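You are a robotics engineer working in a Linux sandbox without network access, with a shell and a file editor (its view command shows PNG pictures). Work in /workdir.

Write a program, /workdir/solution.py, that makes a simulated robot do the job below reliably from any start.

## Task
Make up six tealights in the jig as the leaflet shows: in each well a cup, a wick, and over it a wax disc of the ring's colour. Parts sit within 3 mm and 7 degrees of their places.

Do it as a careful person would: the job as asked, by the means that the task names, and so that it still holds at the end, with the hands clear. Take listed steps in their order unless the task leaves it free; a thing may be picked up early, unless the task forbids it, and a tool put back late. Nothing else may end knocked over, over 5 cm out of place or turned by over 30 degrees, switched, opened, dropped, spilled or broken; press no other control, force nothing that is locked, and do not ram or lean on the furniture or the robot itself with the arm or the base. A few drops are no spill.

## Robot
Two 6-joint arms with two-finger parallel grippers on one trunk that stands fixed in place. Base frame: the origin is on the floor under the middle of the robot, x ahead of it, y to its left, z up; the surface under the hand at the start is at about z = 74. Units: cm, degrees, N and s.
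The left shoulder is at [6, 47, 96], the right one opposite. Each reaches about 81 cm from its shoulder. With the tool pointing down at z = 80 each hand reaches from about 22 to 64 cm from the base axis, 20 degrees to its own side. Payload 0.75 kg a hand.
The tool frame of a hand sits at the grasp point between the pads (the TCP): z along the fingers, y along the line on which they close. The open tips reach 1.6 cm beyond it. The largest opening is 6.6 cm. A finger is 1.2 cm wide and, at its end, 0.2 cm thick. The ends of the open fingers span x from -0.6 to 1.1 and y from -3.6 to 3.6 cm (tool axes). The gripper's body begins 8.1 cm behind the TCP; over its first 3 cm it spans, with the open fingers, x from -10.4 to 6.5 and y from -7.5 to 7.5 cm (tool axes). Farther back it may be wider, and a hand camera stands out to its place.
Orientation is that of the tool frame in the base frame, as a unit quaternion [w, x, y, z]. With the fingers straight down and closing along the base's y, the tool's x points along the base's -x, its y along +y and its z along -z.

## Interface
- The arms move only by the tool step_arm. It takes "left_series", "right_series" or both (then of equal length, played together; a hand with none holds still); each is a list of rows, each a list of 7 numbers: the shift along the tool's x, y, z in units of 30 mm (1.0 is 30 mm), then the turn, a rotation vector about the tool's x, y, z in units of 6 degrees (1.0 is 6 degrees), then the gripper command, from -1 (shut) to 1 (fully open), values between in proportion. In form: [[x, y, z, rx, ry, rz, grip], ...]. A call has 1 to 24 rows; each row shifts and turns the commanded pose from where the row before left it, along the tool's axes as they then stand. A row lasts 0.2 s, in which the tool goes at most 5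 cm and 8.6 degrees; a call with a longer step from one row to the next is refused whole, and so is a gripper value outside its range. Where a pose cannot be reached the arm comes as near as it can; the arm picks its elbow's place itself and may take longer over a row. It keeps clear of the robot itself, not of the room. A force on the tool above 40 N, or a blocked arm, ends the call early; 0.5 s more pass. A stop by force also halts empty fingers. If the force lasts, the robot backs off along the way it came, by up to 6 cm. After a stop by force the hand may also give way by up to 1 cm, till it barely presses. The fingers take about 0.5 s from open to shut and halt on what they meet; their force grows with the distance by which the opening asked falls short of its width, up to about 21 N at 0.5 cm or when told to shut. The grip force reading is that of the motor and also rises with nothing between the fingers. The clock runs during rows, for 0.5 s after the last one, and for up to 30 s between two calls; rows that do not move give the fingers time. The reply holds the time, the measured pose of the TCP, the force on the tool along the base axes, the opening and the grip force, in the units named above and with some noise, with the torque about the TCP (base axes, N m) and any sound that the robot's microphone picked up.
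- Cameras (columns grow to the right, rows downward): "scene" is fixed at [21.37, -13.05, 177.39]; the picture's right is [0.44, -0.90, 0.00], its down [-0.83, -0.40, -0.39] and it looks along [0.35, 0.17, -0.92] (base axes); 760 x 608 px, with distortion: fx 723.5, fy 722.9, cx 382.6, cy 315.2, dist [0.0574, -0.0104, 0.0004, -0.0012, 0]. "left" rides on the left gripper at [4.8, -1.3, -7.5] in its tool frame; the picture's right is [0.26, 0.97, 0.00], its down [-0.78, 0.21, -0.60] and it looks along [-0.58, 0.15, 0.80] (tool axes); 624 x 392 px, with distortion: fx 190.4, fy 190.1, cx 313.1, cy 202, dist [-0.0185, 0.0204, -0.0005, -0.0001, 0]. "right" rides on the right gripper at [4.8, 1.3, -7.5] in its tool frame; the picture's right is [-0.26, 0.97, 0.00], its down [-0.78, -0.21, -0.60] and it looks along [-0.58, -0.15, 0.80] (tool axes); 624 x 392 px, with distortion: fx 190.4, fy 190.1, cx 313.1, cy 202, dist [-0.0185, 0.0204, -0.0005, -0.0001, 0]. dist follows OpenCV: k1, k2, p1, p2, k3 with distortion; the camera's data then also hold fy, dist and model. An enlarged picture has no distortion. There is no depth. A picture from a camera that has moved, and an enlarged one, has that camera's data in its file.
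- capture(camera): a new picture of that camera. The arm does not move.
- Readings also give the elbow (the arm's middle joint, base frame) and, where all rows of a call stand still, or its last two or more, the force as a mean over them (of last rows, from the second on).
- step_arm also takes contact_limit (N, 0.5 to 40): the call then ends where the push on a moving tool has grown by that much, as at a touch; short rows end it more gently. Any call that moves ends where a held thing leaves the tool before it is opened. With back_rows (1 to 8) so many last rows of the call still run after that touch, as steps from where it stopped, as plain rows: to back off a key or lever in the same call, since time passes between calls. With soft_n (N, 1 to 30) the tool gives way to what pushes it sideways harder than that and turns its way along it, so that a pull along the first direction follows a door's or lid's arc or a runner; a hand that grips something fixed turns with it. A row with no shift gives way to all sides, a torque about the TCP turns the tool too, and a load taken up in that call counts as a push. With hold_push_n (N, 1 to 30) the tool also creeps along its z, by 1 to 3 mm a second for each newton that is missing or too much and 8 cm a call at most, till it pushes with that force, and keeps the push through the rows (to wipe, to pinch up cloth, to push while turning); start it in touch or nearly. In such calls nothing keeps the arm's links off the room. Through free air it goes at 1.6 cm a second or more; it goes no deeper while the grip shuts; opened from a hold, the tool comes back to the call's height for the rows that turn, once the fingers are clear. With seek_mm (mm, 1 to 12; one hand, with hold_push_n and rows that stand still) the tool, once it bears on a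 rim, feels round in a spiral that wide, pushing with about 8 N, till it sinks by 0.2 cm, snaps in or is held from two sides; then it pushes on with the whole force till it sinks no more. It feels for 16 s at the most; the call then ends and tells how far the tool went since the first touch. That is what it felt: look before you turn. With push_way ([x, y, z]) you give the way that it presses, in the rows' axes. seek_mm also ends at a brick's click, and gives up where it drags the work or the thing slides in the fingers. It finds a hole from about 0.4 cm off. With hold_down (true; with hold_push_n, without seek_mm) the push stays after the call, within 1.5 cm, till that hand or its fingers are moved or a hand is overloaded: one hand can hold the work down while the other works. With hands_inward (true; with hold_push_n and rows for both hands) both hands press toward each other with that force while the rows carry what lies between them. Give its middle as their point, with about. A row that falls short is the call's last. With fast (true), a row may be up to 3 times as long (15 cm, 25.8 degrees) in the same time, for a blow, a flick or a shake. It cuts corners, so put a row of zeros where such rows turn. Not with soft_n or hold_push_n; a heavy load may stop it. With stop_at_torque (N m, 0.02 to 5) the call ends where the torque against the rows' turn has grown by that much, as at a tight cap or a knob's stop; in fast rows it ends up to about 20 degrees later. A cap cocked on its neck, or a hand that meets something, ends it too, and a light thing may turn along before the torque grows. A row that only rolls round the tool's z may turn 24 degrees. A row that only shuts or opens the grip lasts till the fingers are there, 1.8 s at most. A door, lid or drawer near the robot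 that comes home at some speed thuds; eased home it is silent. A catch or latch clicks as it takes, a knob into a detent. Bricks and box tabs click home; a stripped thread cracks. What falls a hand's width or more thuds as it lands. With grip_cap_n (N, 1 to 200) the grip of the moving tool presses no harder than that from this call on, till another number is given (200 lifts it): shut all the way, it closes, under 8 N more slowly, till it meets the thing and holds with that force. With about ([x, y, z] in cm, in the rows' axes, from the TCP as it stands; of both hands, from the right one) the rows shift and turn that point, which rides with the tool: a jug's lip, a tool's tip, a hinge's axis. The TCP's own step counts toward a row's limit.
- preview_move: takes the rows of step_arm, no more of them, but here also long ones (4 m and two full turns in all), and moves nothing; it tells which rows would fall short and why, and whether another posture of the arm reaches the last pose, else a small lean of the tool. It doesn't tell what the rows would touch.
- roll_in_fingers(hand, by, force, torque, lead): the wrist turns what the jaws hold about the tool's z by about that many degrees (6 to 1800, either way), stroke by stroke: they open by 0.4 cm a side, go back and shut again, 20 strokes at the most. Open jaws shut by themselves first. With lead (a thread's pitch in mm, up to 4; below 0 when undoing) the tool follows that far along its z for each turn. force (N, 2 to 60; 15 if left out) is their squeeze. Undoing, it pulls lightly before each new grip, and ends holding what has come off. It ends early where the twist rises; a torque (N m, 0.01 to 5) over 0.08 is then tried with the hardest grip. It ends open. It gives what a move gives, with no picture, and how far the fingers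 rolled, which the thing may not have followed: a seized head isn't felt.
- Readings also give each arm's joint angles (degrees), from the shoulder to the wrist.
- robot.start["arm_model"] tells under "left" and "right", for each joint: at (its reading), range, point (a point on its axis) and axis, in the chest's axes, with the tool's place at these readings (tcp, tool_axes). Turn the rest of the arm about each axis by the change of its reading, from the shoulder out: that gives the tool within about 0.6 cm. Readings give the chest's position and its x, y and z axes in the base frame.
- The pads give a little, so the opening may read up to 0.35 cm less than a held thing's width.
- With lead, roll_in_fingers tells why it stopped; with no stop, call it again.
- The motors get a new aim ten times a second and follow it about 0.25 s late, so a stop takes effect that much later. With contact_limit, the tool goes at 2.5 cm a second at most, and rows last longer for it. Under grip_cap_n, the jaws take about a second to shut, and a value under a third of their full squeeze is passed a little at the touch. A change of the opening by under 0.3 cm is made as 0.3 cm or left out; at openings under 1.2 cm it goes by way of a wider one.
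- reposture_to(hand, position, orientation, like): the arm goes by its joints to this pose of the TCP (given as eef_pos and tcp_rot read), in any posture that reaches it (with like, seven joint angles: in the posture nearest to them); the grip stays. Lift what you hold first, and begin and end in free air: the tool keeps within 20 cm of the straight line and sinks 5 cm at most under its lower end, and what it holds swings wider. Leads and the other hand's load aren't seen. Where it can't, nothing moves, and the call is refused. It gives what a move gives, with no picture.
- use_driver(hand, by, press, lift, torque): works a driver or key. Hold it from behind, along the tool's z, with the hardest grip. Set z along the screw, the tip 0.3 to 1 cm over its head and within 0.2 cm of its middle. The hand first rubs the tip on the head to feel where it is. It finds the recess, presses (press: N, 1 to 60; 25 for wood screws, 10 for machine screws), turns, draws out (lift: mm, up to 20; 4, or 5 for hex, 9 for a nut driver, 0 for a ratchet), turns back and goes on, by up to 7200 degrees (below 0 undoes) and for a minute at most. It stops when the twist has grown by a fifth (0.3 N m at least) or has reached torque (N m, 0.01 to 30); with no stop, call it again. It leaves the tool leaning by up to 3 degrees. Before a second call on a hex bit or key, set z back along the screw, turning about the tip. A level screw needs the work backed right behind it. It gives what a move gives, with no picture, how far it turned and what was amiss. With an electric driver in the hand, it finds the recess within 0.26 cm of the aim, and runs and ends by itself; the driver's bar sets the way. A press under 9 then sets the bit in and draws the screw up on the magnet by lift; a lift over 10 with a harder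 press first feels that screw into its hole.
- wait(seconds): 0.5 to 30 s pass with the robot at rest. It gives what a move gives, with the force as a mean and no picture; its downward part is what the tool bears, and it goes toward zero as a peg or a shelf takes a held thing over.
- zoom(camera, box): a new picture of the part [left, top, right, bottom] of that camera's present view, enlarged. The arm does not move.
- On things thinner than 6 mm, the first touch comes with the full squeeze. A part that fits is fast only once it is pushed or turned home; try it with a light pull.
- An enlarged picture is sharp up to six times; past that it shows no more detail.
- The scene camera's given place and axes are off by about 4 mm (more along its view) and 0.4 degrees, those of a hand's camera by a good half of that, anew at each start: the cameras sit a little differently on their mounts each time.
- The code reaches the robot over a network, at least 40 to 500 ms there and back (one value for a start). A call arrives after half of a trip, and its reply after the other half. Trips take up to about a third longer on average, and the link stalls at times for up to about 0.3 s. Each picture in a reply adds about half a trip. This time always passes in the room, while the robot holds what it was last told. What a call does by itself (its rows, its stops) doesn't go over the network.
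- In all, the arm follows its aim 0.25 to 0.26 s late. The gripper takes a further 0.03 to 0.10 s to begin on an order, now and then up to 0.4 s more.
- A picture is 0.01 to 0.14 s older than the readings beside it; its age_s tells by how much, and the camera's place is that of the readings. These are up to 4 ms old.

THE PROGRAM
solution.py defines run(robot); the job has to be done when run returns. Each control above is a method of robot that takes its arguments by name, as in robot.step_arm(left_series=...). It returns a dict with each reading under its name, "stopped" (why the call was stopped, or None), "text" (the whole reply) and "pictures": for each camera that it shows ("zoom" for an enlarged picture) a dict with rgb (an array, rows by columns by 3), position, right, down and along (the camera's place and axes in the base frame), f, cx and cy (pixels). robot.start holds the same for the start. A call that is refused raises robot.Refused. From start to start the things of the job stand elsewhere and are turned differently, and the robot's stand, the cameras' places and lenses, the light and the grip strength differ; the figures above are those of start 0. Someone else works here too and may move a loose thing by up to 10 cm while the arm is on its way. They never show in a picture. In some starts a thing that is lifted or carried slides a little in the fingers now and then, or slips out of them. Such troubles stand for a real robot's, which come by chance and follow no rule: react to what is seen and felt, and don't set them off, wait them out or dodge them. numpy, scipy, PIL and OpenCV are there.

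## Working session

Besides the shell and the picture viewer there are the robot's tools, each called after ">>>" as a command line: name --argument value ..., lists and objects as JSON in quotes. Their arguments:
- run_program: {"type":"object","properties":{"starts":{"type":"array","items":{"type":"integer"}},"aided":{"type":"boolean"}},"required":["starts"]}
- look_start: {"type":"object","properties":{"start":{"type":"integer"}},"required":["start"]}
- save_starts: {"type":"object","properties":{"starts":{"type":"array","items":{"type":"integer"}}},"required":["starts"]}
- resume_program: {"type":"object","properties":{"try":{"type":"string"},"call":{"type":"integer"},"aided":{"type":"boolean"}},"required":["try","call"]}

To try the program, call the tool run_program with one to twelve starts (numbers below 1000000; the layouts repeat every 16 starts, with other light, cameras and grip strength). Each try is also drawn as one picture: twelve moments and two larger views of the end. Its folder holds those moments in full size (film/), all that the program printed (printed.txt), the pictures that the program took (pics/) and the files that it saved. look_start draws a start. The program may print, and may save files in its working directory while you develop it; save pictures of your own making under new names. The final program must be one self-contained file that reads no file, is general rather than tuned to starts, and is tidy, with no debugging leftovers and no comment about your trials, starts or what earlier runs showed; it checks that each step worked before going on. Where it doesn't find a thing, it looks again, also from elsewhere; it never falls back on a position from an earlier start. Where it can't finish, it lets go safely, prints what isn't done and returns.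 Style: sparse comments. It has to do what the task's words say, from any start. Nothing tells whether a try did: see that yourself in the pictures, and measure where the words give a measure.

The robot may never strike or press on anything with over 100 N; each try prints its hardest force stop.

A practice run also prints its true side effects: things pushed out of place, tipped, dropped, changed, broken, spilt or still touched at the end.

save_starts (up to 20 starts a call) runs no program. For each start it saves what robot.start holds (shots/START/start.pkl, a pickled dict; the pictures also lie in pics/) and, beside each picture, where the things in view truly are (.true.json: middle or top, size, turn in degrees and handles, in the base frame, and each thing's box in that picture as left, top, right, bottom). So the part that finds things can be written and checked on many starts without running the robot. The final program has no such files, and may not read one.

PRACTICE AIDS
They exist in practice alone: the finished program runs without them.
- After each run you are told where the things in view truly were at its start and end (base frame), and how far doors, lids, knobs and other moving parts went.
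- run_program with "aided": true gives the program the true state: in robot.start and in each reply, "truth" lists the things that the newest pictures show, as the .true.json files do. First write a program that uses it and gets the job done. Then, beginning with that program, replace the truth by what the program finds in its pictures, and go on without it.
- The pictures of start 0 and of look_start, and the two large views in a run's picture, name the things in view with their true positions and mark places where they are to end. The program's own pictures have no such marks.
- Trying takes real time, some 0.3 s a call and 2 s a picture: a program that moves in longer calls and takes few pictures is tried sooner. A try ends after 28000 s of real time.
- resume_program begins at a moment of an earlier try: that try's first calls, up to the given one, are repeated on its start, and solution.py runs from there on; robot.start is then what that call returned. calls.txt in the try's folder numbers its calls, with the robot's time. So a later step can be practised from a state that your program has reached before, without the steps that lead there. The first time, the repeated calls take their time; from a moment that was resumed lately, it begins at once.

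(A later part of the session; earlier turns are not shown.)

```bash
cd /workdir && cat dev/p6_job.py
```

```text
# ---------------------------------------------------------------- the job

class Lost(Exception):
    """A thing is not where it was expected, or cannot be handled there."""


class Bench:
    """What is known of the work place, and the ways of looking at it."""
    HOVER = TABLE + 7.2

    def __init__(self, robot):
        self.arms, self.busy = [Arm(robot, side) for side in ('left', 'right')], None
        self.scene, self.jig, self.table = Scene(robot), Jig(), None
        self.loose, self.doubted, self.colours, self.vain_searches = [], [], [], 0
        self.stacks, self.latest = [{} for _ in Jig.WELLS], None

    @property
    def placed(self):
        return [part.carried(self.jig.p, self.jig.R) for stack in self.stacks for part in stack.values()]

    def use(self, arm):
        if self.busy not in (None, arm):
            self.busy.park()
        self.busy = arm

    def nearest_arm(self, p):
        return min(self.arms, key=lambda arm: norm(p - arm.chain.shoulder))

    def lookout(self, arm, target, height):
        """The handiest pose at that height over the target in which the tool points at it, or as near it as can be."""
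        for shortfall in range(0, 20, 2):
            aim = target + shortfall * unit((arm.chain.shoulder - target) * [1, 1, 0])
            R = leans(arm, aim)
            p = aim + R[..., 2] * height / R[:, 2:, 2]
            cost = strain(arm, p, R) + 10 * np.maximum(1 - self.table.room(p, R, [OPEN]), 0)
            if cost.min() < 20:
                return p[cost.argmin()], R[cost.argmin()]
        raise Lost('a place is out of reach')

    def fit_jig(self, view, p, R, extra=(), **options):
        for part in [part.carried(p, R) for stack in self.stacks for part in stack.values()] + list(extra):
            view = view.without(part.surface(), 0.1)
        return self.jig.fit([view], p, R, **options)

    def find_jig(self):
        """Find the jig with the scene camera, which the first sight of it also sets level."""
        self.use(None)
        middle, first = np.array([46, 0, TABLE]), self.jig.p is None
        view = self.scene.look(cube(middle, np.array([28, 30, 0])))
        p, R, _ = self.jig.search(view, middle, 22, rad(np.arange(-90, 90, 1.5)) + (0 if first else self.jig.yaw))
        view = self.scene.look(cube(p, np.array([11, 11, 0])))
        p, R, quality = self.fit_jig(view, p, R)
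        if quality < 0.25:
            raise Lost('the jig is not in sight')
        if first:
            rings = (p + Jig.WELLS @ R.T)[:, None] + 2.45 * heading(np.arange(24) * np.pi / 12)
            redness = np.median(-np.diff(np.log(view.colour(rings) + 5))[..., 0], 1)
            self.white = np.median(redness)
            self.colours = [colour_name(value - self.white) for value in redness]
            p, R = self.scene.level(p, R, Jig.TOP)
        self.jig.place(np.r_[p[:2], Jig.TOP], R)

    def sight_jig(self, arm, reach, twist):
        """The jig's pose as the hand camera sees it, and that view."""
        view = arm.look(self.jig.bounds(1 + reach / 2))
        p, R, spans = self.jig.p, self.jig.R, (0.4, 0.25, 0.12, 0.06, 0.04)
        if reach:
            p, R, _ = self.jig.search(view, p, reach, self.jig.yaw + rad(np.arange(-twist, twist + 1)))
            spans = (0.8, 0.6) + spans
        p, R, quality = self.fit_jig(view, p, R, spans=spans)
        return (p, R, view) if quality > 0.3 else None

    def calibrate(self, arm, count):
        """Fit the arm's model to views of the jig from postures that differ widely."""
        self.use(arm)
        self.beware()
        arm.sightings, arm.opening = [], OPEN
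        R = (leans(arm, self.jig.p, 36)[:, None] @ about(2, rad([-90, -45, 0, 45, 90]))).reshape(-1, 3, 3)
        p = self.jig.p - 10 * R[..., 2]
        cost = np.where(self.table.room(p, R, [OPEN]) > 3, strain(arm, p, R), np.inf)
        q, k = arm.solve(p, R) * [2, 2, 2, 1, 1, 0.5], cost.argmin()
        novelty = np.where(cost < cost[k] + 0.25 * count, np.inf, 0)
        for _ in range(2 * count):
            arm.travel(p[k], R[k])
            sight = self.sight_jig(arm, 4 if len(arm.sightings) < 3 else 2, 8)
            if sight:
                place, axes, view = sight
                spin = self.jig.R @ axes.T
                arm.sightings.append((arm.q, self.jig.p + spin @ (view.position - place), spin @ view.axes))
                arm.calibrate()
            if len(arm.sightings) == count:
                return
            novelty = np.minimum(novelty, norm(q - q[k], axis=1))
            k = novelty.argmax()
        raise Lost('the hand camera does not find the jig')

    def sift(self, view, centre, reach, axes):
        """The parts that a view shows near the centre."""
        found = []
        for shape in axes:
            for guess in match(shape, axes[shape], [view], centre, reach, int(reach * 0.8)):
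                part = self.table.rest(guess, view.position)
                if guess.score < 0.15 or not self.table.may_hold(part.p):
                    continue
                part = self.table.rest(refine(part, [view], stiffness=(4, 4, 400, 30, 30, 30)), view.position)
                if part.score > 0.35 and plausible(part, view, self.table.on_mat(part)):
                    found.append(self.coloured(part, view))
        return found

    def well_under(self, part):
        distance = norm((self.jig.wells - part.middle)[:, :2], axis=1)
        return distance.argmin() if distance.min() < 2.6 else None

    def coloured(self, part, view):
        if part.shape is DISC:
            return replace(part, colour=colour_name(np.median(-np.diff(face(part, view))[:, 0]) - self.white))
        return part

    def adopt(self, found):
        """Keep the likeliest sightings, as many of each kind as are still to be placed."""
        found = [replace(part, score=part.score - 0.2 * self.doubts(part)) for part in found if not self.accounted(part)]
        found = distinct([part for part in found if part.score > 0.25] + self.loose)
        self.loose = [part for shape in SHAPES for part in
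                      [part for part in found if part.shape is shape][:len(self.lacking(shape))]]

    def doubts(self, part):
        return sum(norm(part.middle - spot) < 1.5 for spot in self.doubted)

    def accounted(self, part):
        """Whether a sighting is only that of something already placed, or of the well itself."""
        well = self.well_under(part)
        if well is None:
            return False
        if part.shape is WICK and part.tilt > 12:
            return part.score < 0.5
        return part.shape in self.stacks[well] or part.score < 0.55 or (
            part.shape is DISC and WICK not in self.stacks[well] and part.middle[2] < Jig.TOP + 0.5)

    def lacking(self, shape):
        return [well for well, stack in enumerate(self.stacks) if shape not in stack]

    def survey(self):
        """Find the jig and, if any is unaccounted for, the parts."""
        self.find_jig()
        if self.table is None:
            self.table = Table(self.scene.look(cube(np.array([52, 0, TABLE]), np.array([24, 56, 0]))), self.jig)
        if len(self.loose + self.placed) < len(SHAPES) * len(Jig.WELLS):
            centres = [np.array([x, y, TABLE + 1.5]) for x, y in product((31, 48, 65), np.arange(-42.5, 45, 17))]
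            self.adopt([part for centre in centres for part in
                        self.sift(self.scene.look(cube(centre, np.array([11, 11, 1.5]))), centre, 12.5, USUAL)])

    def wanted(self, shape):
        """Each loose part of this kind with each well that it could go into."""
        return [(part, well) for part in self.loose for well in self.lacking(shape)
                if part.shape is shape and part.colour in ('', self.colours[well])]

    def search(self, shape):
        """Go over the table with the hand cameras, from where a part was last handled, till one is found."""
        spots = [np.array([x, y, TABLE + 1.5]) for x, y in product(range(24, 75, 10), range(-50, 51, 10))]
        axes = {shape: np.vstack([RESTING[shape], LEANING[shape]])}
        self.beware()
        for centre in sorted([*self.jig.wells, *filter(self.table.may_hold, spots)], key=lambda p: norm(p - self.latest)):
            arm = self.nearest_arm(centre + [0, 15 * np.sign(self.latest[1]), 0])
            self.use(arm)
            arm.opening = OPEN
            arm.travel(*self.lookout(arm, centre, 11), 86)
            found = self.sift(arm.look(cube(centre, np.array([9, 9, 1]))), centre, 7.5, axes)
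            self.adopt([part for part in found if part.score - self.table.oddness(part) > 0.5])
            if self.wanted(shape):
                return
        self.vain_searches += 1
        raise Lost(f'no {shape.name} in sight')

    def identify(self, part, views):
        """The part's pose as the views show it, near where it was."""
        shape, well, fits = part.shape, self.well_under(part), []
        in_cup = well is not None and CUP in self.stacks[well] and shape is WICK
        for axes, count, gives in ((RESTING[shape], 3, (1e6, 10)), (LEANING[shape], 6, (10,))):
            guesses = match(shape, axes, views, part.middle, 2.5, count, in_cup)
            if count == 3:
                guesses += [self.table.rest(match(shape, axes, [view], part.middle, 2.5, 1, in_cup)[0], view.position)
                            for view in views]
            fits += [refine(guess, views, (0.2, 0.15, 0.1, 0.06), (4, 4, 4, give, give, 10))
                     for guess, give in product(guesses, gives)]
        fits = [fit for fit in fits
                if fit.score > 0.45 and any(plausible(fit, view, self.table.on_mat(fit)) for view in views)]
        if not fits:
            self.doubted.append(part.middle)
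            raise Lost(f'no {shape.name} there')
        return replace(max(fits, key=lambda fit: self.merit(fit, views)), colour=part.colour)

    def merit(self, part, views):
        ends = np.mean([ends_show(part, view) for view in views]) if part.shape is WICK else 1
        return part.score - 0.3 * (1 - ends) - self.table.oddness(part)

    def look_twice(self, arm, part, p, R):
        """Views of a part past the open fingers, from two places to either side of the pose."""
        self.table.beware(self.table.heights(self.loose + self.placed + [part]))
        side = unit(R[:, 1] * [1, 1, 0])
        steps = np.array(list(product(np.arange(-7, 8), (-4, -2.5, -1, 0.5, 2), (0, 2))))
        places, turned = p + steps @ [side, np.cross(UP, side), UP], np.tile(R, (len(steps), 1, 1))
        seen = arm.sight.shows((np.vstack([part.surface()[::3], cube(part.middle, 1.3)]) - places[:, None]) @ R)
        cost = 10 * (1 - seen.mean(1)) + 0.02 * dot(steps, steps) + 0.2 * abs(steps[:, 1] + 1) \
            + 5 * np.maximum(1 - self.table.room(places, turned, [OPEN]), 0) + 100 * ~arm.reaches(places, R)
        cost = cost + cost[:, None] + 0.6 * np.maximum(7 - abs(steps[:, 0] - steps[:, :1]), 0)
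        arm.opening, views = OPEN, []
        for place in sorted(places[list(np.unravel_index(cost.argmin(), cost.shape))], key=lambda a: -norm(a - p)):
            self.go(arm, place, R)
            views.append(arm.look(cube(part.middle, 3.2)))
        return views

    def go(self, arm, p, R):
        """Move on at hovering height, or higher for a long way or a turn."""
        here, turned = arm.pose()
        arm.travel(p, R, self.HOVER + 3 * (norm(here - p) > 10 or norm(rotvec(R @ turned.T)) > 0.3))

    def seat(self, shape, well):
        """The part as it is to sit in the well: a wick or disc goes by the cup."""
        centre = self.stacks[well][CUP].p if CUP in self.stacks[well] else Jig.WELLS[well]
        return Part(shape, np.r_[centre[:2], shape.seat - Jig.DEPTH], np.eye(3)).carried(self.jig.p, self.jig.R)

    def claim(self, part, views):
        """Count the part as placed if the views show it seated in the well under it."""
        shape, well = part.shape, self.well_under(part)
        if well is None or len(self.stacks[well]) != SHAPES.index(shape) or part.colour not in ('', self.colours[well]):
            return False
        seat = replace(self.seat(shape, well), in_cup=shape is not CUP, colour=part.colour)
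        if shape is DISC:
            stem = self.stacks[well][WICK].carried(self.jig.p, self.jig.R).p + np.outer([1.35, WICK.height], UP)
            views = [view.without(stem, 0.13) for view in views]
        fit = refine(seat, views, (0.2, 0.12, 0.08, 0.06), (4, 4, 4) + (1e5 if shape is DISC else 10,) * 3)
        offset = fit.middle - seat.middle
        if fit.score < (0.25 if shape is WICK else 0.4) or fit.tilt > 5 or norm(offset[:2]) > 0.22 or abs(offset[2]) > 0.2:
            return False
        self.stacks[well][shape] = fit.relative(self.jig.p, self.jig.R)
        return True

    def audit(self):
        """Strike out the tealights that the scene camera does not show."""
        self.find_jig()
        view = self.scene.look(self.jig.bounds(1))
        for stack, colour in zip(self.stacks, self.colours):
            if DISC in stack and self.coloured(stack[DISC].carried(self.jig.p, self.jig.R), view).colour != colour:
                del stack[DISC]

    def beware(self, well=None, shift=0.0):
        """Set the obstacles for the hand, but for the wick of that well."""
        placed = [part.carried(self.jig.p, self.jig.R) for k, stack in enumerate(self.stacks)
                  for part in stack.values() if k != well or part.shape is CUP]
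        self.table.beware(self.table.heights(self.loose + placed) + shift)
```

```bash
cd /workdir && cat dev/p1_geom.py dev/p2_arm.py
```

```text
"""Make up six tealights in the jig: cups, then wicks, then wax discs. Lengths are in cm."""
from dataclasses import dataclass, replace
from itertools import product

import cv2
import numpy as np
from scipy.optimize import least_squares
from scipy.spatial.transform import Rotation

UP = np.array([0.0, 0.0, 1.0])
TABLE = 74.0
TOOL_DOWN = np.diag([-1.0, 1.0, -1.0])
rad, deg, norm = np.radians, np.degrees, np.linalg.norm


# ---------------------------------------------------------------- geometry

def unit(v):
    v = np.asarray(v, float)
    return v / np.maximum(norm(v, axis=-1, keepdims=True), 1e-9)


def dot(a, b):
    return (a * b).sum(-1)


def turn(v):
    v = np.asarray(v, float)
    return Rotation.from_rotvec(v.reshape(-1, 3)).as_matrix().reshape(v.shape + (3,))


def about(axis, angle):
    return turn(np.asarray(angle, float)[..., None] * np.eye(3)[axis])


def rotvec(R):
    return Rotation.from_matrix(R).as_rotvec()


def angle_between(a, b):
    return deg(np.arccos(np.clip(dot(unit(a), unit(b)), -1, 1)))


def wrap(a):
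    return (a + np.pi) % (2 * np.pi) - np.pi


def heading(a):
    a = np.asarray(a, float)
    return np.stack([np.cos(a), np.sin(a), 0 * a], -1)


def swing(a, b):
    """The shortest rotation that takes direction a to direction b."""
    return turn(unit(np.cross(a, b)) * rad(angle_between(a, b))[..., None])


def basis(n):
    u = unit(np.cross(n, [0.6, 0.48, 0.64]))
    return u, np.cross(n, u)


class Chain:
    """Waist, shoulder, elbow, forearm roll, wrist pitch and tool roll of one arm."""
    TRUNK = np.array([13.4, 80.9])  # x and z of its upper front edge
    BALLS = np.array([[x, side * y, z, radius] for side in (-1, 1) for x, y, z, radius in (
        (0, 2, -1.1, 7.5), (-0.4, 2.6, -7.7, 9.7), (-10.9, 2.4, -11.8, 4.8), (0.7, 1, -19.5, 7.2))])

    def __init__(self, model, chest):
        point = np.array(model['point']) + chest
        self.shoulder = point[1]
        self.upper = norm(point[3] - point[1])
        self.fore = norm(point[5] - point[3])
        self.hand = norm(np.array(model['tcp']) + chest - point[5])
        rise = np.arcsin((point[3, 2] - point[1, 2]) / self.upper)
        self.lowest = rise + rad(model['at'][1] - model['range'][1][1])

    def links(self, q):
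        waist = about(2, q[..., 0])
        elbow = self.shoulder + self.upper * (waist @ about(1, -q[..., 1]))[..., 0]
        fore = waist @ about(1, -q[..., 1] - q[..., 2])
        wrist = elbow + self.fore * fore[..., 0]
        rolled = fore @ about(0, q[..., 3])
        R = rolled @ about(1, q[..., 4] + np.pi / 2) @ about(2, q[..., 5])
        axes = [waist[..., 2], -waist[..., 1], -waist[..., 1], fore[..., 0], rolled[..., 1], R[..., 2]]
        return elbow, wrist, wrist + self.hand * R[..., 2], R, axes

    def pose(self, q):
        return self.links(q)[2:4]

    def levers(self, q, behind):
        """How a point so far behind the TCP moves with each joint."""
        elbow, wrist, tcp, R, axes = self.links(q)
        pivots = [self.shoulder, self.shoulder, elbow, wrist, wrist, wrist]
        return np.stack([np.cross(a, tcp - behind * R[..., 2] - o) for a, o in zip(axes, pivots)], -1)

    def joints(self, p, R):
        w = p - self.hand * R[..., 2] - self.shoulder
        a, b = self.upper, self.fore
        span = np.minimum(norm(w, axis=-1), a + b - 1e-6)
        q0 = np.arctan2(w[..., 1], w[..., 0])
        q1 = np.arcsin(w[..., 2] / norm(w, axis=-1)) + np.arccos(
            np.clip((a * a + span ** 2 - b * b) / (2 * a * span), -1, 1))
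        q2 = -np.arccos(np.clip((span ** 2 - a * a - b * b) / (2 * a * b), -1, 1))
        M = np.swapaxes(about(2, q0) @ about(1, -q1 - q2), -1, -2) @ R
        q3 = np.arctan2(M[..., 1, 2], -M[..., 2, 2])
        q4 = np.arccos(np.clip(M[..., 0, 2], -1, 1))
        q5 = np.arctan2(M[..., 0, 1], -M[..., 0, 0])
        return np.stack([q0, q1, q2, q3, q4, q5], -1)

    def clearance(self, q):
        """How far the balls round the hand that the robot keeps off its trunk are from it."""
        p, R = self.pose(q)
        beyond = (p[..., None, :] + self.BALLS[:, :3] @ np.swapaxes(R, -1, -2))[..., ::2] - self.TRUNK
        return (norm(np.maximum(beyond, 0), axis=-1) - self.BALLS[:, 3]).min(-1)

    def margin(self, q):
        """About the degrees left before a joint limit, full stretch, the wrist's singularity or the trunk."""
        d = deg(q)
        return np.min([d[..., 1] - deg(self.lowest), (-d[..., 2] - 22) / 2, (d[..., 2] + 160) / 2,
                       (115 - abs(d[..., 3])) / 2, (d[..., 4] - 14) / 2, 124 - d[..., 4],
                       165 - abs(d[..., 5]), 3 * self.clearance(q) - 3], axis=0)

    def station(self, bearing, radius, height, roll=0):
        """The joint angles with the tool pointing down at this place about the shoulder."""
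        p = self.shoulder * [1, 1, 0] + radius * heading(rad(bearing)) + height * UP
        return self.joints(p, about(2, rad(bearing)) @ TOOL_DOWN @ about(2, rad(roll)))


# ---------------------------------------------------------------- arms

# Cross-sections of a finger in the tool frame, from its tip back.
FINGER = np.array([[[x, y, z] for x in xs for y in ys] for z, xs, ys in (
    (1.6, (-0.6, 0.75), (0, 0.25)), (-4, (-1.7, 1.9), (0.2, 2.8)), (-7, (-2.3, 3), (0.3, 3)))])
OPEN = 6.6


def past_fingers(view, p, R, width):
    for side, piece in product((-1, 1), (FINGER[:2], FINGER[1:])):
        view = view.without(p + (piece.reshape(-1, 3) + [0, width / 2, 0]) * [1, side, 1] @ R.T, 0.06)
    return replace(view, tool=(p, R))


class Stopped(Exception):
    """A move ended early."""


class Arm:
    """One arm, with a fitted model of where its hand truly is and of the friction in its joints."""

    PRIOR = np.r_[rad([2.5] * 6 + [0.1, 2, 2, 2, 2, 0.1]), [0.5] * 3, rad([0.3] * 3), [0.2] * 3, rad([0.3] * 3)]
    LAG = rad([[-0.17, -0.74, -0.1, -0.13, -0.3, -0.15], [0.17, 0.16, 0.56, 0.13, 0.15, 0.15]])
    LAG_PER_CM = rad([[0, 0.021, 0, 0.08, 0.04, 0], [0, 0.051, 0, 0.08, 0.04, 0]])

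    def __init__(self, robot, side):
        self.robot, self.side, self.outward = robot, side, 1 if side == 'left' else -1
        self.chain = Chain(robot.start['arm_model'][side], np.round(robot.start['chest position'], 1))
        self.fault, self.sightings = np.zeros(24), []
        self.extra_lag, self.way = np.zeros((2, 6)), np.zeros(6, int)
        self.read(robot.start)
        self.lose_step()
        self.opening, self.lens = OPEN, robot.start['pictures'][side]
        p, R = self.chain.pose(self.q)
        self.mount = R.T @ (self.lens['position'] - p), R.T @ camera_axes(self.lens)
        self.sight = past_fingers(View.of(self.lens, *self.mount), np.zeros(3), np.eye(3), OPEN)

    def read(self, reply):
        R = Rotation.from_quat(np.roll(reply[self.side + '_tcp_rot'], -1)).as_matrix()
        self.q = self.chain.joints(np.array(reply[self.side + '_eef_pos']), R)
        self.width, self.posture = reply[self.side + '_width'], list(reply[self.side + '_joint angles'])
        return reply

    def pose(self, q=None, fault=None):
        """The true pose of the tool: joint offsets, sag under the hand's weight and a shift of the base."""
        q, x = self.q if q is None else q, self.fault if fault is None else fault
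        p, R = self.chain.pose(q + x[:6] - x[6:12] * self.chain.levers(q, 13)[..., 2, :] / 30)
        base = turn(x[15:18])
        return (p - self.chain.shoulder) @ base.T + self.chain.shoulder + x[12:15], base @ R

    def camera(self, q=None, fault=None):
        x = self.fault if fault is None else fault
        p, R = self.pose(q, x)
        return p + R @ (self.mount[0] + x[18:21]), R @ turn(x[21:24]) @ self.mount[1]

    def solve(self, p, R):
        """The readings at which the tool truly has this pose."""
        q = goal = self.chain.joints(p, R)
        for _ in range(4):
            q = q + wrap(goal - self.chain.joints(*self.pose(q)))
        return q

    def reaches(self, points, R):
        return self.chain.margin(self.solve(points, np.tile(R, (len(points), 1, 1)))) > -2

    def within_reach(self, p, R):
        """The point, drawn toward the shoulder as far as it takes to reach it."""
        points = p + np.arange(20)[:, None] * unit((self.chain.shoulder - p) * [1, 1, 0])
        return points[np.argmax(self.reaches(points, R))]

    def calibrate(self):
        q, position, axes = (np.array(column) for column in zip(*self.sightings))

        def misfit(x):
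            p, R = self.camera(q, x)
            spin = rotvec(R @ np.swapaxes(axes, 1, 2))
            shift = p - position + np.cross(spin, 12 * axes[..., 2])
            return np.r_[shift.ravel() / 0.03, spin.ravel() / rad(0.08), x / self.PRIOR]

        self.fault = least_squares(misfit, self.fault, x_scale=self.PRIOR, loss='soft_l1', f_scale=2).x

    def look(self, points=None):
        """A hand-camera picture, enlarged on the given points."""
        box = frame(self.lens, *self.camera(), points)
        picture = self.robot.zoom(camera=self.side, box=box)['pictures']['zoom']
        R = camera_axes(picture) @ self.mount[1].T
        self.q = self.chain.joints(picture['position'] - R @ self.mount[0], R)
        return past_fingers(View.of(picture, *self.camera()), *self.pose(), self.width)

    def lag(self, q):
        """How far each joint trails its command, going down and going up."""
        return self.LAG + self.LAG_PER_CM * self.chain.levers(q, 13)[2] + self.extra_lag

    def lose_step(self):
        self.aim, self.command, self.sent, self.in_step = self.q, self.q, self.chain.pose(self.q), False

    def sync(self):
        """Make the robot's commanded pose equal to the one kept here. Only for free air."""
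        command = self.q + self.lag(self.q).mean(0)
        p, R = self.chain.pose(command)
        orientation = np.roll(Rotation.from_matrix(R).as_quat(), 1)
        try:
            self.read(self.robot.reposture_to(hand=self.side, position=p.tolist(), orientation=orientation.tolist(),
                                              like=self.posture))
        except self.robot.Refused:
            return
        self.aim, self.command, self.sent, self.in_step = self.q, command, (p, R), True

    def send(self, commands, **options):
        rows, (p, R) = [], self.sent
        for command in commands:
            there, turned = self.chain.pose(command)
            angle = max(norm(rotvec(R.T @ turned)), *abs(command - self.command))
            count = int(max(norm(there - p) / 4.6, deg(angle) / 8)) + 1
            for there, turned in zip(*self.chain.pose(np.linspace(self.command, command, count + 1)[1:])):
                shift, spin = np.round(R.T @ (there - p), 2), np.round(deg(rotvec(R.T @ turned)), 2)
                rows.append([*shift / 3, *spin / 6, self.opening / 3.3 - 1])
                p, R = p + R @ shift, R @ turn(rad(spin))
            self.command, self.sent = command, (p, R)
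        for batch in np.array_split(np.array(rows), (len(rows) + 23) // 24):
            reply = self.read(self.robot.step_arm(**{self.side + '_series': batch.tolist()}, **options))
            if reply['stopped'] or 'out of reach' in reply['text']:
                self.lose_step()
                raise Stopped(reply['stopped'] or f'the {self.side} hand fell short')

    def follow(self, path, learn=True, **options):
        """Run through joint readings, leading each moving joint by its friction."""
        commands, start = [], self.q
        for q in path:
            moving, lag = abs(q - self.aim) > 1e-5, self.lag(q)
            self.way = np.where(moving, q > self.aim, self.way)
            lead = np.where(moving, lag[self.way, range(6)], lag.mean(0))
            if not commands:
                commands.append(self.aim + 0.7 * lead + 0.3 * lag.mean(0))
            commands.append(q + lead)
            self.aim = q
        self.send(commands + commands[-1:], **options)
        if learn:
            moved = moving & ((self.q - start) * (2 * self.way - 1) > rad(0.5))
            self.extra_lag[self.way, range(6)] += 0.25 * moved * np.clip(self.aim - self.q, -0.008, 0.008)

    def move(self, points, R, step=2.0, **options):
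        """Go straight to each point in turn."""
        path, (p0, R0) = [], self.pose(self.aim)
        for p in np.reshape(points, (-1, 3)):
            spin = rotvec(R @ R0.T)
            share = eased(max(norm(p - p0) / step, deg(norm(spin)) / (2.5 * step)))
            path.extend(self.solve(p0 + share * (p - p0), turn(share * spin) @ R0))
            p0, R0 = p, R
        self.follow(path, **options)

    def raised(self, q, height):
        """The joint angles with the shoulder lifted till the TCP is at least that high."""
        for _ in range(2):
            lift = np.maximum(height - self.pose(q)[0][..., 2], 0) / self.chain.levers(q, 0)[..., 2, 1]
            q = q + lift[..., None] * np.eye(6)[1]
        return q

    def sweep(self, stops, step=3.5):
        """Turn the joints evenly from stop to stop, without letting the tool dip."""
        if not self.in_step:
            self.sync()
        path, start = [], self.aim
        for stop in stops:
            p, R = self.pose(np.linspace(start, stop, 20))
            length = norm(np.diff(p, axis=0), axis=1).sum()
            spin = deg(norm(rotvec(R[1:] @ np.swapaxes(R[:-1], 1, 2)), axis=1)).sum()
            share = eased(max(length / step, spin / (2 * step)))
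            q = self.raised(start + share * (stop - start), p[0, 2] + share[:, 0] * (p[-1, 2] - p[0, 2]))
            path.extend(self.raised(q, self.pose(q)[0][:, 2] + 2 * np.maximum(0.3 - self.chain.clearance(q), 0)))
            start = stop
        self.follow(path)

    def travel(self, p, R, height=84.0):
        """Rise to the height, swing round and come down on the pose."""
        ends = self.aim, self.solve(p, R)
        self.sweep([self.raised(q, height) for q in ends if self.pose(q)[0][2] < height - 0.3] + [ends[1]])

    def settle(self, p, sideways, upward, tries, point=np.zeros(3), keep_pressing=False):
        """Nudge the joints till a point of the tool is at p. The shoulder sticks badly on its way up."""
        tolerance, push = np.array([sideways, sideways, upward]), np.zeros((2, 6))
        masks = [np.r_[mask, 0] for mask in np.ndindex(2, 2, 2, 2, 2) if 0 < sum(mask) < 4]
        for attempt in range(tries + 1):
            tcp, R = self.pose()
            miss, self.aim = (p - tcp - R @ point) / tolerance, self.q
            last = attempt == tries or max(norm(miss[:2]), abs(miss[2])) < 1
            if attempt == tries and norm(miss * tolerance) > 0.15 and not keep_pressing:
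                self.send([self.q + self.lag(self.q).mean(0)])
            if norm(miss * tolerance) > (0.6 if last else 1.5):
                raise Stopped(f'the {self.side} hand is held up')
            if last:
                return
            J = self.chain.levers(self.q, -point[2]) / tolerance[:, None]
            steps = [np.clip(mask * np.linalg.lstsq(J * mask, miss, rcond=None)[0], -0.035, 0.035) for mask in masks]
            step = min(steps, key=lambda s: norm(J @ s - miss) + 0.25 * np.count_nonzero(s) + 1.5 * (s[1] > 0)
                       + 0.5 * deg(norm(s)))
            way, lag, self.aim = (step > 0).astype(int), self.lag(self.q), self.q + step
            self.send([self.aim + np.where(step, (lag + push)[way, range(6)], lag.mean(0))] * 2)
            short = (step != 0) * (self.aim - self.q)
            push[way, range(6)] += 0.6 * short + rad(0.04) * np.sign(step) * (short * step > 0.7 * step ** 2)
            push = np.clip(push, -0.012, 0.012)

    def fingers(self, opening, force=200):
        self.opening = opening
        self.send([self.command] * 2, grip_cap_n=force)

    def park(self):
        self.travel(*self.pose(self.chain.station(-self.outward * 66, 22, 98)), 88)
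        self.sync()

    def come_round(self):
        """From far out to the side, fold in close to the base before swinging past the furniture there."""
        if self.outward * self.q[0] > rad(45):
            for bearing, radius, roll in ((90, 35, -90), (90, 11, -90), (0, 11, -90), (-20, 27, 0)):
                self.sweep([self.chain.station(self.outward * bearing, radius, 107, self.outward * roll)], 2.5)


def eased(count):
    """Shares of a way for about so many rows, slower at both ends."""
    t = np.linspace(0, 1, int(count * 1.25) + 3)[1:, None]
    return t - 0.6 * np.sin(2 * np.pi * t) / (2 * np.pi)
```

```bash
cd /workdir && cat dev/p5_plan.py
```

```text
# ---------------------------------------------------------------- the table

def lattice(*ranges):
    return np.array(list(product(*(np.linspace(a, b, int(abs(b - a) / 1.3) + 1) for a, b in ranges))))


def finger_points():
    share = np.linspace(0, 1, 10)[:, None, None] ** 1.6
    rings = np.concatenate([TIP + share * (FINGER[1] - TIP), np.linspace(FINGER[1], FINGER[2], 3)[1:]])
    between = [rings[:, :2] + share * (rings[:, 2:] - rings[:, :2]) for share in (0, 0.33, 0.67, 1)]
    return np.reshape(between, (-1, 3))


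TIP = FINGER[0]
FINGER_POINTS = finger_points()
BODY_POINTS = np.vstack([lattice((-4, 4), (-7.5, 7.5), (-8.1, -8.1)), lattice((-10.4, -4), (-3, 3), (-8.1, -8.1)),
                         lattice((-14, -14), (-3, 3), (-13, -13)), lattice((5, 6.4), (-2.7, 2.7), (-7.2, -7.2))])


class Table:
    """A height map of the table, its two mats and whatever else stands on it."""
    PITCH, CORNER, CELLS = 0.2, np.array([14.0, -62.0]), (380, 620)
    MAT, MAT_TOP = np.array([13.0, 11.0]), TABLE + 0.9

    def __init__(self, view, jig):
        self.jig = jig
        self.points = np.dstack([self.CORNER + np.indices(self.CELLS).transpose(1, 2, 0) * self.PITCH,
                                 np.full(self.CELLS, self.MAT_TOP)])
        x, y = self.points[..., 0], self.points[..., 1]
        photo = cv2.GaussianBlur(view.colour(self.points), (0, 0), 1) + 1
        seen = view.shows(self.points) & (x > 30) & (x < 82) & ~self.inside(jig.p, jig.R, jig.HALF + 2)
        bare = np.median(photo[seen & (x < 38) & (abs(y) < 40)], axis=0)
        dark = np.where(photo.sum(-1) < 0.5 * bare.sum(), 1, -1).astype(np.float32) * seen
        self.floor = np.full(self.CELLS, TABLE)
        for _ in range(2):
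            p, R, _ = align(self.mat_outline, *self.find_mat(dark), [view], (0.8, 0.5, 0.3), [1, 1, 1e5, 1e8, 1e8, 1])
            self.floor[self.inside(p, R, self.MAT)], dark[self.inside(p, R, self.MAT)] = self.MAT_TOP, -1
            seen &= ~self.inside(p, R, self.MAT + 1)
        tint = norm(photo / photo.sum(-1, keepdims=True) - bare / bare.sum(), axis=-1)
        other = cv2.morphologyEx(((tint > 0.018) & seen).astype(np.uint8), cv2.MORPH_CLOSE, np.ones((5, 5)))
        other = cv2.morphologyEx(other, cv2.MORPH_OPEN, np.ones((25, 25))) * (x > 38)
        depth = cv2.distanceTransform(other, cv2.DIST_L2, 3) * self.PITCH
        # Behind the mats the leaflet leans back; other large things are taken for trays.
        self.back = x[self.floor > TABLE].max() + 3.5
        self.fixed = np.maximum.reduce([self.floor, TABLE + 1.7 * (x - self.back),
                                        TABLE + other * (x < self.back) * np.clip(2.2 + 0.6 * depth, 3, 7)])
        self.fixed[x < 18.5] = TABLE + 13  # the robot itself
        self.near = self.far = self.fixed
        self.sure = cv2.erode(self.floor, np.ones((5, 5)))
        self.off_mat = self.distances(self.floor == TABLE)

    def inside(self, p, R, half):
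        return (abs((self.points - p) @ R[:, :2]) < half).all(-1)

    def find_mat(self, dark):
        small, best = np.ascontiguousarray(dark[::2, ::2]), (-np.inf,)
        offsets = (np.indices((101, 101)).transpose(1, 2, 0) - 50) * 2 * self.PITCH
        for yaw in rad(np.arange(-90, 90, 3)):
            beyond = (abs(offsets @ about(2, yaw)[:2, :2]) - self.MAT).max(-1)
            score = cv2.filter2D(small, -1, 2.0 * (beyond < 0) - (beyond < 2), borderType=cv2.BORDER_CONSTANT)
            i, j = np.unravel_index(score.argmax(), score.shape)
            best = max(best, (score[i, j], yaw, 2 * i, 2 * j))
        return self.points[best[2:]], about(2, best[1])

    def mat_outline(self, p, R, view):
        sides, t = heading(np.arange(4) * np.pi / 2)[:, None], np.linspace(-0.95, 0.95, 30)[:, None]
        tangents = np.cross(UP, sides) + 0 * t
        points = p + ((sides + t * tangents) * np.r_[self.MAT, 0]).reshape(-1, 3) @ R.T
        seen = view.shows(points)
        return points[seen], (tangents.reshape(-1, 3) @ R.T)[seen], np.ones(seen.sum())

    def cell(self, points):
        index = np.clip(np.round((points[..., :2] - self.CORNER) / self.PITCH), 0, np.subtract(self.CELLS, 1))
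        return tuple(np.moveaxis(index.astype(int), -1, 0))

    def ground(self, points):
        """The height of what a part at these points surely rests on."""
        local = ((points - self.jig.p) @ self.jig.R)[..., :2]
        in_well = norm(local[..., None, :] - Jig.WELLS[:, :2], axis=-1).min(-1) < 2.3
        on_jig = (abs(local) < Jig.HALF - 0.4).all(-1)
        return np.where(on_jig, Jig.TOP - Jig.DEPTH * in_well, self.sure[self.cell(points)])

    def on_mat(self, part):
        return self.sure[self.cell(part.middle)] > TABLE

    def may_hold(self, p):
        """Whether a part can have got to this point."""
        near = self.off_mat[self.cell(p)] < 15 or norm(p - self.jig.p) < 25
        return near and self.fixed[self.cell(p)] < TABLE + 3.4

    def oddness(self, part):
        """How unlikely it is that a part lies like this: it leans only where the ground has a step."""
        lean = abs(angle_between(RESTING[part.shape], UP) - part.tilt).min()
        propped = np.ptp(self.ground(part.middle + 2.3 * cone((90, 16)))) > 0 and lean > 10
        return 0.2 * max(abs(self.hover(part)) - 0.3, 0) + (0.03 if propped else 0.15) * min(lean / 2, 1)

    def hover(self, part):
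        points = part.surface()
        return (points[:, 2] - self.ground(points)).min()

    def rest(self, part, eye):
        """Slide the part along the line of sight till it lies on the ground."""
        ray = unit(part.middle - eye)
        for _ in range(2):
            part = replace(part, p=part.p - ray * self.hover(part) / ray[2])
        return part

    def heights(self, parts, with_jig=True):
        heights = self.fixed.copy()
        if with_jig:
            heights[self.inside(self.jig.p, self.jig.R, Jig.HALF)] = Jig.TOP
        for part in parts:
            points = part.surface()
            np.maximum.at(heights, self.cell(points), points[:, 2])
        return heights

    def distances(self, free):
        return cv2.distanceTransform(free.astype(np.uint8), cv2.DIST_L2, 5) * self.PITCH

    def gaps(self, heights):
        """Distance from each cell to the nearest thing on the table or to its front edge."""
        return self.distances((heights <= TABLE) & (self.points[..., 0] > 20))

    def beware(self, heights):
        self.near, self.far = cv2.dilate(heights, np.ones((3, 3))) + 0.12, cv2.dilate(heights, np.ones((9, 9))) + 0.5

    def room(self, p, R, openings):
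        """How far the hand stays above the heights to beware of, at each of these poses."""
        fingers = np.vstack([(FINGER_POINTS + [0, w / 2, 0]) * [1, side, 1] for w in openings for side in (-1, 1)])
        gaps = []
        for points, heights in ((fingers, self.near), (BODY_POINTS, self.far)):
            points = p[:, None] + points @ np.swapaxes(R, 1, 2)
            gaps.append((points[..., 2] - heights[self.cell(points)]).min(1))
        return np.minimum(*gaps)


# ---------------------------------------------------------------- planning

SQUEEZE = 8  # newtons
SPARE = 1.3  # how much wider than a part the fingers come and go


def strain(arm, p, R):
    """How awkward these tool poses are for the arm; infinite where they are out of its reach."""
    cost, tilt = np.full(len(p), np.inf), angle_between(R[..., 2], -UP)
    near = tilt < 66
    near[near] = arm.chain.margin(arm.chain.joints(p[near], R[near])) > -10 if near.any() else False
    if near.any():
        q = arm.solve(p[near] + np.array([[UP * 0], [UP * 4]]), np.stack([R[near]] * 2))
        margin = arm.chain.margin(q).min(0)
        cost[near] = np.where(margin > 0, 3 / (abs(margin) + 1.5) + 0.4 * q[0, :, 5] ** 2 + 0.4 * q[0, :, 3] ** 2
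                              + (tilt[near] / 45) ** 2, np.inf)
    return cost


def leans(arm, p, most=54):
    """Tool orientations at this point that lean every way, with the hand camera toward the shoulder."""
    bearing = about(2, arm.chain.joints(p, TOOL_DOWN)[0])
    return bearing @ swing(UP, cone((0.01, 1), *((tilt, 16) for tilt in range(6, most + 1, 6)))) @ TOOL_DOWN


def cup_holds(R, lean):
    outline = np.linspace([FINGER[1, 0], TIP[0], TIP[2]], [TIP[0], TIP[2], FINGER[1, 2]], 80).reshape(-1, 3) @ R.T
    for overlap, side in product((0.5, 0.65, 0.8), (-1, 1)):
        rim = outline[:, 2].min() + overlap
        sunk = outline[outline[:, 2] < rim, 0]
        if abs(lean) < 61 and np.ptp(sunk) < 2.4:
            p = [-(sunk.min() + sunk.max()) / 2, side * CUP.pinch, CUP.height - rim]
            yield p, (lean / 25) ** 2 + 4 * (0.8 - overlap) + 3 * max(np.ptp(sunk) - 1.9, 0)


def wick_holds(R, lean):
    for height, (aside, depth) in product((1.1, 1.4, 1.8, 2.3), ((0.1, 0.45), (0.1, 0.3), (0.35, 0.16), (-0.3, 0.16))):
        p = height * UP - R @ [aside, 0, 1.6 - depth]
        foot = (np.linspace([-0.75, 0, 0.1], [0.75, 0, 0.1], 7) - p) @ R
        if not np.any((foot[:, 2] < 1.75) & (abs(foot[:, 0] - 0.15) < 1.25 - 0.22 * foot[:, 2])):
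            yield p, (lean / 35) ** 2 + 2.3 - height + 6 * (0.45 - depth) * np.sin(rad(lean)) ** 2 + 5 * abs(aside - 0.15)


def disc_holds(R, lean):
    slant = min(abs(lean), 180 - abs(lean))
    if slant > 55:
        yield DISC.height / 2 * UP - 1.25 * R[:, 2], (lean / 25) ** 2
        return
    corner = TIP[-1 if R[2, 0] * R[2, 2] > 0 else 0, 0]
    touch = np.sign(corner) * 0.4 * min(slant / 25, 1)
    for level in (0.2, 0.35, 0.5, 0.65):
        overlap = DISC.height - level - abs(corner - touch) * np.sin(rad(slant))
        if overlap > 0.3:
            height = DISC.height - overlap if abs(lean) < 90 else overlap
            yield height * UP - R @ [touch, 0, 1.6], (lean / 25) ** 2 + 10 * max(0.62 - overlap, 0) + 3 * abs(level - 0.5)


def holds(ways, width):
    """Ways to hold a part: tool poses in its frame, closing along its y, each with its drawback and width."""
    leaning = [(about(1, -rad(lean)) @ TOOL_DOWN, lean) for lean in np.arange(-150, 151, 7.5)]
    return [(p, R, cost, width) for R, lean in leaning for p, cost in ways(R, lean)]


def foot_holds():
    """A lying wick can also be taken across its foot or by the foot's faces, if only to be laid down elsewhere."""
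    for aside in (-0.2, 0.1, 0.35):
        for R in about(1, rad(np.arange(90, 271, 7.5))) @ TOOL_DOWN:
            yield -R @ [aside, 0, 1.28], R, 11 + 5 * abs(aside - 0.1), 1.45
        for side, askew in product((-1, 1), (0, 15, 30)):
            R = about(0, side * rad(90 - askew))
            yield [0, 0.55 * side, 0] - R @ [aside, 0, 1.33], R, 12 + 5 * abs(aside - 0.1) + (askew / 15) ** 2, 0.1


HOLDS = {shape: [np.array(column) for column in zip(*rows)] for shape, rows in (
    (CUP, holds(cup_holds, 0.1)), (WICK, holds(wick_holds, 0.1) + list(foot_holds())), (DISC, holds(disc_holds, 3.3)))}


def grasps(arm, table, part, slack):
    """Every hold turned round the part's axis, as tool poses with their costs."""
    p, R, _, widths = HOLDS[part.shape]
    spins = upright(part.axis) @ about(2, rad(np.arange(0, 360, 10 if part.tilt > 10 else 15)))
    p, R = part.p + p @ np.swapaxes(spins, 1, 2), spins[:, None] @ R
    cost = strain(arm, p.reshape(-1, 3), R.reshape(-1, 3, 3)).reshape(p.shape[:2])
    for width in set(widths):
        fit = np.isfinite(cost) & (widths == width)
        room = table.room(p[fit], R[fit], (width, width + SPARE))
        cost[fit] += np.where(room > -slack, 0.6 * np.exp(-np.maximum(room, 0) / 0.3) - 40 * np.minimum(room, 0), np.inf)
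    return p, R, cost


def deliveries(held, goal, like, tilt):
    """Tool poses that give the held part the goal's pose, but for a tilt that spares the wrist."""
    R = swing(like @ held.axis, goal.axis) @ like
    R = turn(unit(np.cross(R[:, 2], -UP)) * rad(tilt)) @ R
    R = turn(rad(np.arange(0, 360, 10))[:, None] * goal.axis) @ R
    return goal.p - R @ held.p, R


def unlike(R, like):
    """A cost for turning away from an orientation chosen before."""
    return 0 if like is None else 1.5 * np.sqrt(np.maximum(3 - (R * like).sum((-1, -2)), 0))


def centred(held):
    """The pose that a part takes between the closed fingers."""
    if held.shape is WICK and abs(held.axis[1]) > 0.7:
        return replace(held, p=held.p * [1, 0, 1], R=upright(unit(held.axis * [0, 1, 0])))
    middle, R = held.middle, upright(unit(held.axis * [1, 0, 1]))
    middle[1] = np.sign(middle[1]) * held.shape.pinch
    return replace(held, p=middle - R[:, 2] * held.shape.height / 2, R=R)


def locate(held, views):
    """Where a part is between the fingers, from views in the tool frame. It can only have slid or swung there."""
    axes = about(1, rad(np.arange(-24, 25, 6))) @ held.axis
    guesses = [held] + [centred(guess) for view in views for guess in match(held.shape, axes, [view], held.middle, 0.8, 3)]
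    fits = [refine(guess, views, (span, 0.14, 0.1, 0.07, 0.06), (100, 400, 100, 3000, 300, 3000))
            for guess in guesses for span in (0.14, 0.3)]
    best = max(fits, key=lambda fit: fit.score - 0.08 * norm(fit.middle - held.middle)
               - 0.004 * angle_between(fit.axis, held.axis))
    return replace(best, colour=held.colour)


def xy(z):
    return np.stack([z.real, z.imag], -1)


def slides(centre, yaw, contacts, ways, steps):
    """Where the jig goes, step by step, under a fingertip; plane vectors are complex numbers."""
    path, ways, gyration = [], ways * np.exp(1j * yaw) * Jig.STEP, Jig.GYRATION ** 2
    for _ in range(steps):
        lever = contacts * np.exp(1j * yaw)
        shift = (gyration * ways + lever * (ways * lever.conj()).real) / (gyration + abs(lever) ** 2)
        centre, yaw = centre + shift, yaw + (shift * lever.conj()).imag / gyration
        path.append((centre, yaw))
    return tuple(np.stack(column, -1) for column in zip(*path))


def handles(wells):
    """Where and which way a fingertip can push the jig: on its sides, and in the given wells."""
    rows = [(complex(*Jig.WELLS[well, :2]) + 2 * way, way, True)
            for well in wells for way in np.exp(1j * np.arange(16) * np.pi / 8)]
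    for side, share, slant in product(range(4), np.linspace(-0.8, 0.8, 9), rad([-18, 0, 18])):
        out, half = 1j ** side, np.roll(Jig.HALF, side)
        rows.append((out * (half[0] + 1j * share * half[1]), -out * np.exp(1j * slant), False))
    return tuple(np.array(column) for column in zip(*rows))


def next_stroke(table, gaps, shoulder, goal, remaining, wells):
    """The first stroke (point, way, length, in a well) of a cheap series that slides the jig to the goal."""
    contacts, ways, hooked = handles(wells)
    rim = [[x, y] for x, y in product(np.linspace(-1, 1, 21), np.linspace(-1, 1, 15)) if max(abs(x), abs(y)) == 1]
    rim, lengths = np.array(rim) * Jig.HALF @ [1, 1j], Jig.STEP * np.arange(1, 9)
    centre, yaw, cost, first = np.array([[complex(*table.jig.p[:2])]]), np.array([[table.jig.yaw]]), np.zeros(1), None
    best = (np.inf, 0, 0)
    for _ in range(6):
        point, way = centre + contacts * np.exp(1j * yaw), ways * np.exp(1j * yaw)
        out = (point[..., None] + way[..., None] * lengths) - complex(*shoulder[:2])
        reach = np.maximum(abs(out), abs(point - complex(*shoulder[:2]))[..., None])
        outward = (way[..., None] * out.conj()).real / abs(out)
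        ramp = np.maximum(-outward, 0) * np.maximum(reach - np.where(hooked, 55, 47)[:, None], 0)
        cramped = gaps[table.cell(xy(point - way))][..., None] < 1.2
        blocked = (reach > 69) | np.where(hooked[:, None], outward > 0.3, cramped)
        centres, yaws = slides(centre, yaw, contacts, ways, len(lengths))
        gap = gaps[table.cell(xy(centres[..., None] + rim * np.exp(1j * yaws)[..., None]))].min(-1)
        total = cost[:, None, None] + 1 + (np.maximum(reach - 55, 0) / 12) ** 2 + (ramp / 8) ** 2 + 100 * blocked \
            + np.cumsum(2 * np.maximum(0.7 + 0.12 * lengths - gap, 0) ** 2, -1)
        outlook = total + remaining(centres - goal[0], wrap(yaws - goal[1]))
        order = np.argsort(outlook, axis=None)[:400]
        spots = np.round(np.c_[xy(centres.flat[order]), 12 * yaws.flat[order]])
        picked = np.unravel_index(order[np.sort(np.unique(spots, axis=0, return_index=True)[1])[:14]], outlook.shape)
        first = np.c_[picked[1], picked[2]] if first is None else first[picked[0]]
        centre, yaw, cost = centres[picked][:, None], yaws[picked][:, None], total[picked]
        best = min(best, (2 * outlook[picked][0] - cost[0], *first[0]))
    point, way = (table.jig.R[:, :2] @ xy(z[best[1]]) for z in (contacts, ways))
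    return table.jig.p + point, unit(way * [1, 1, 0]), lengths[best[2]], hooked[best[1]]
```

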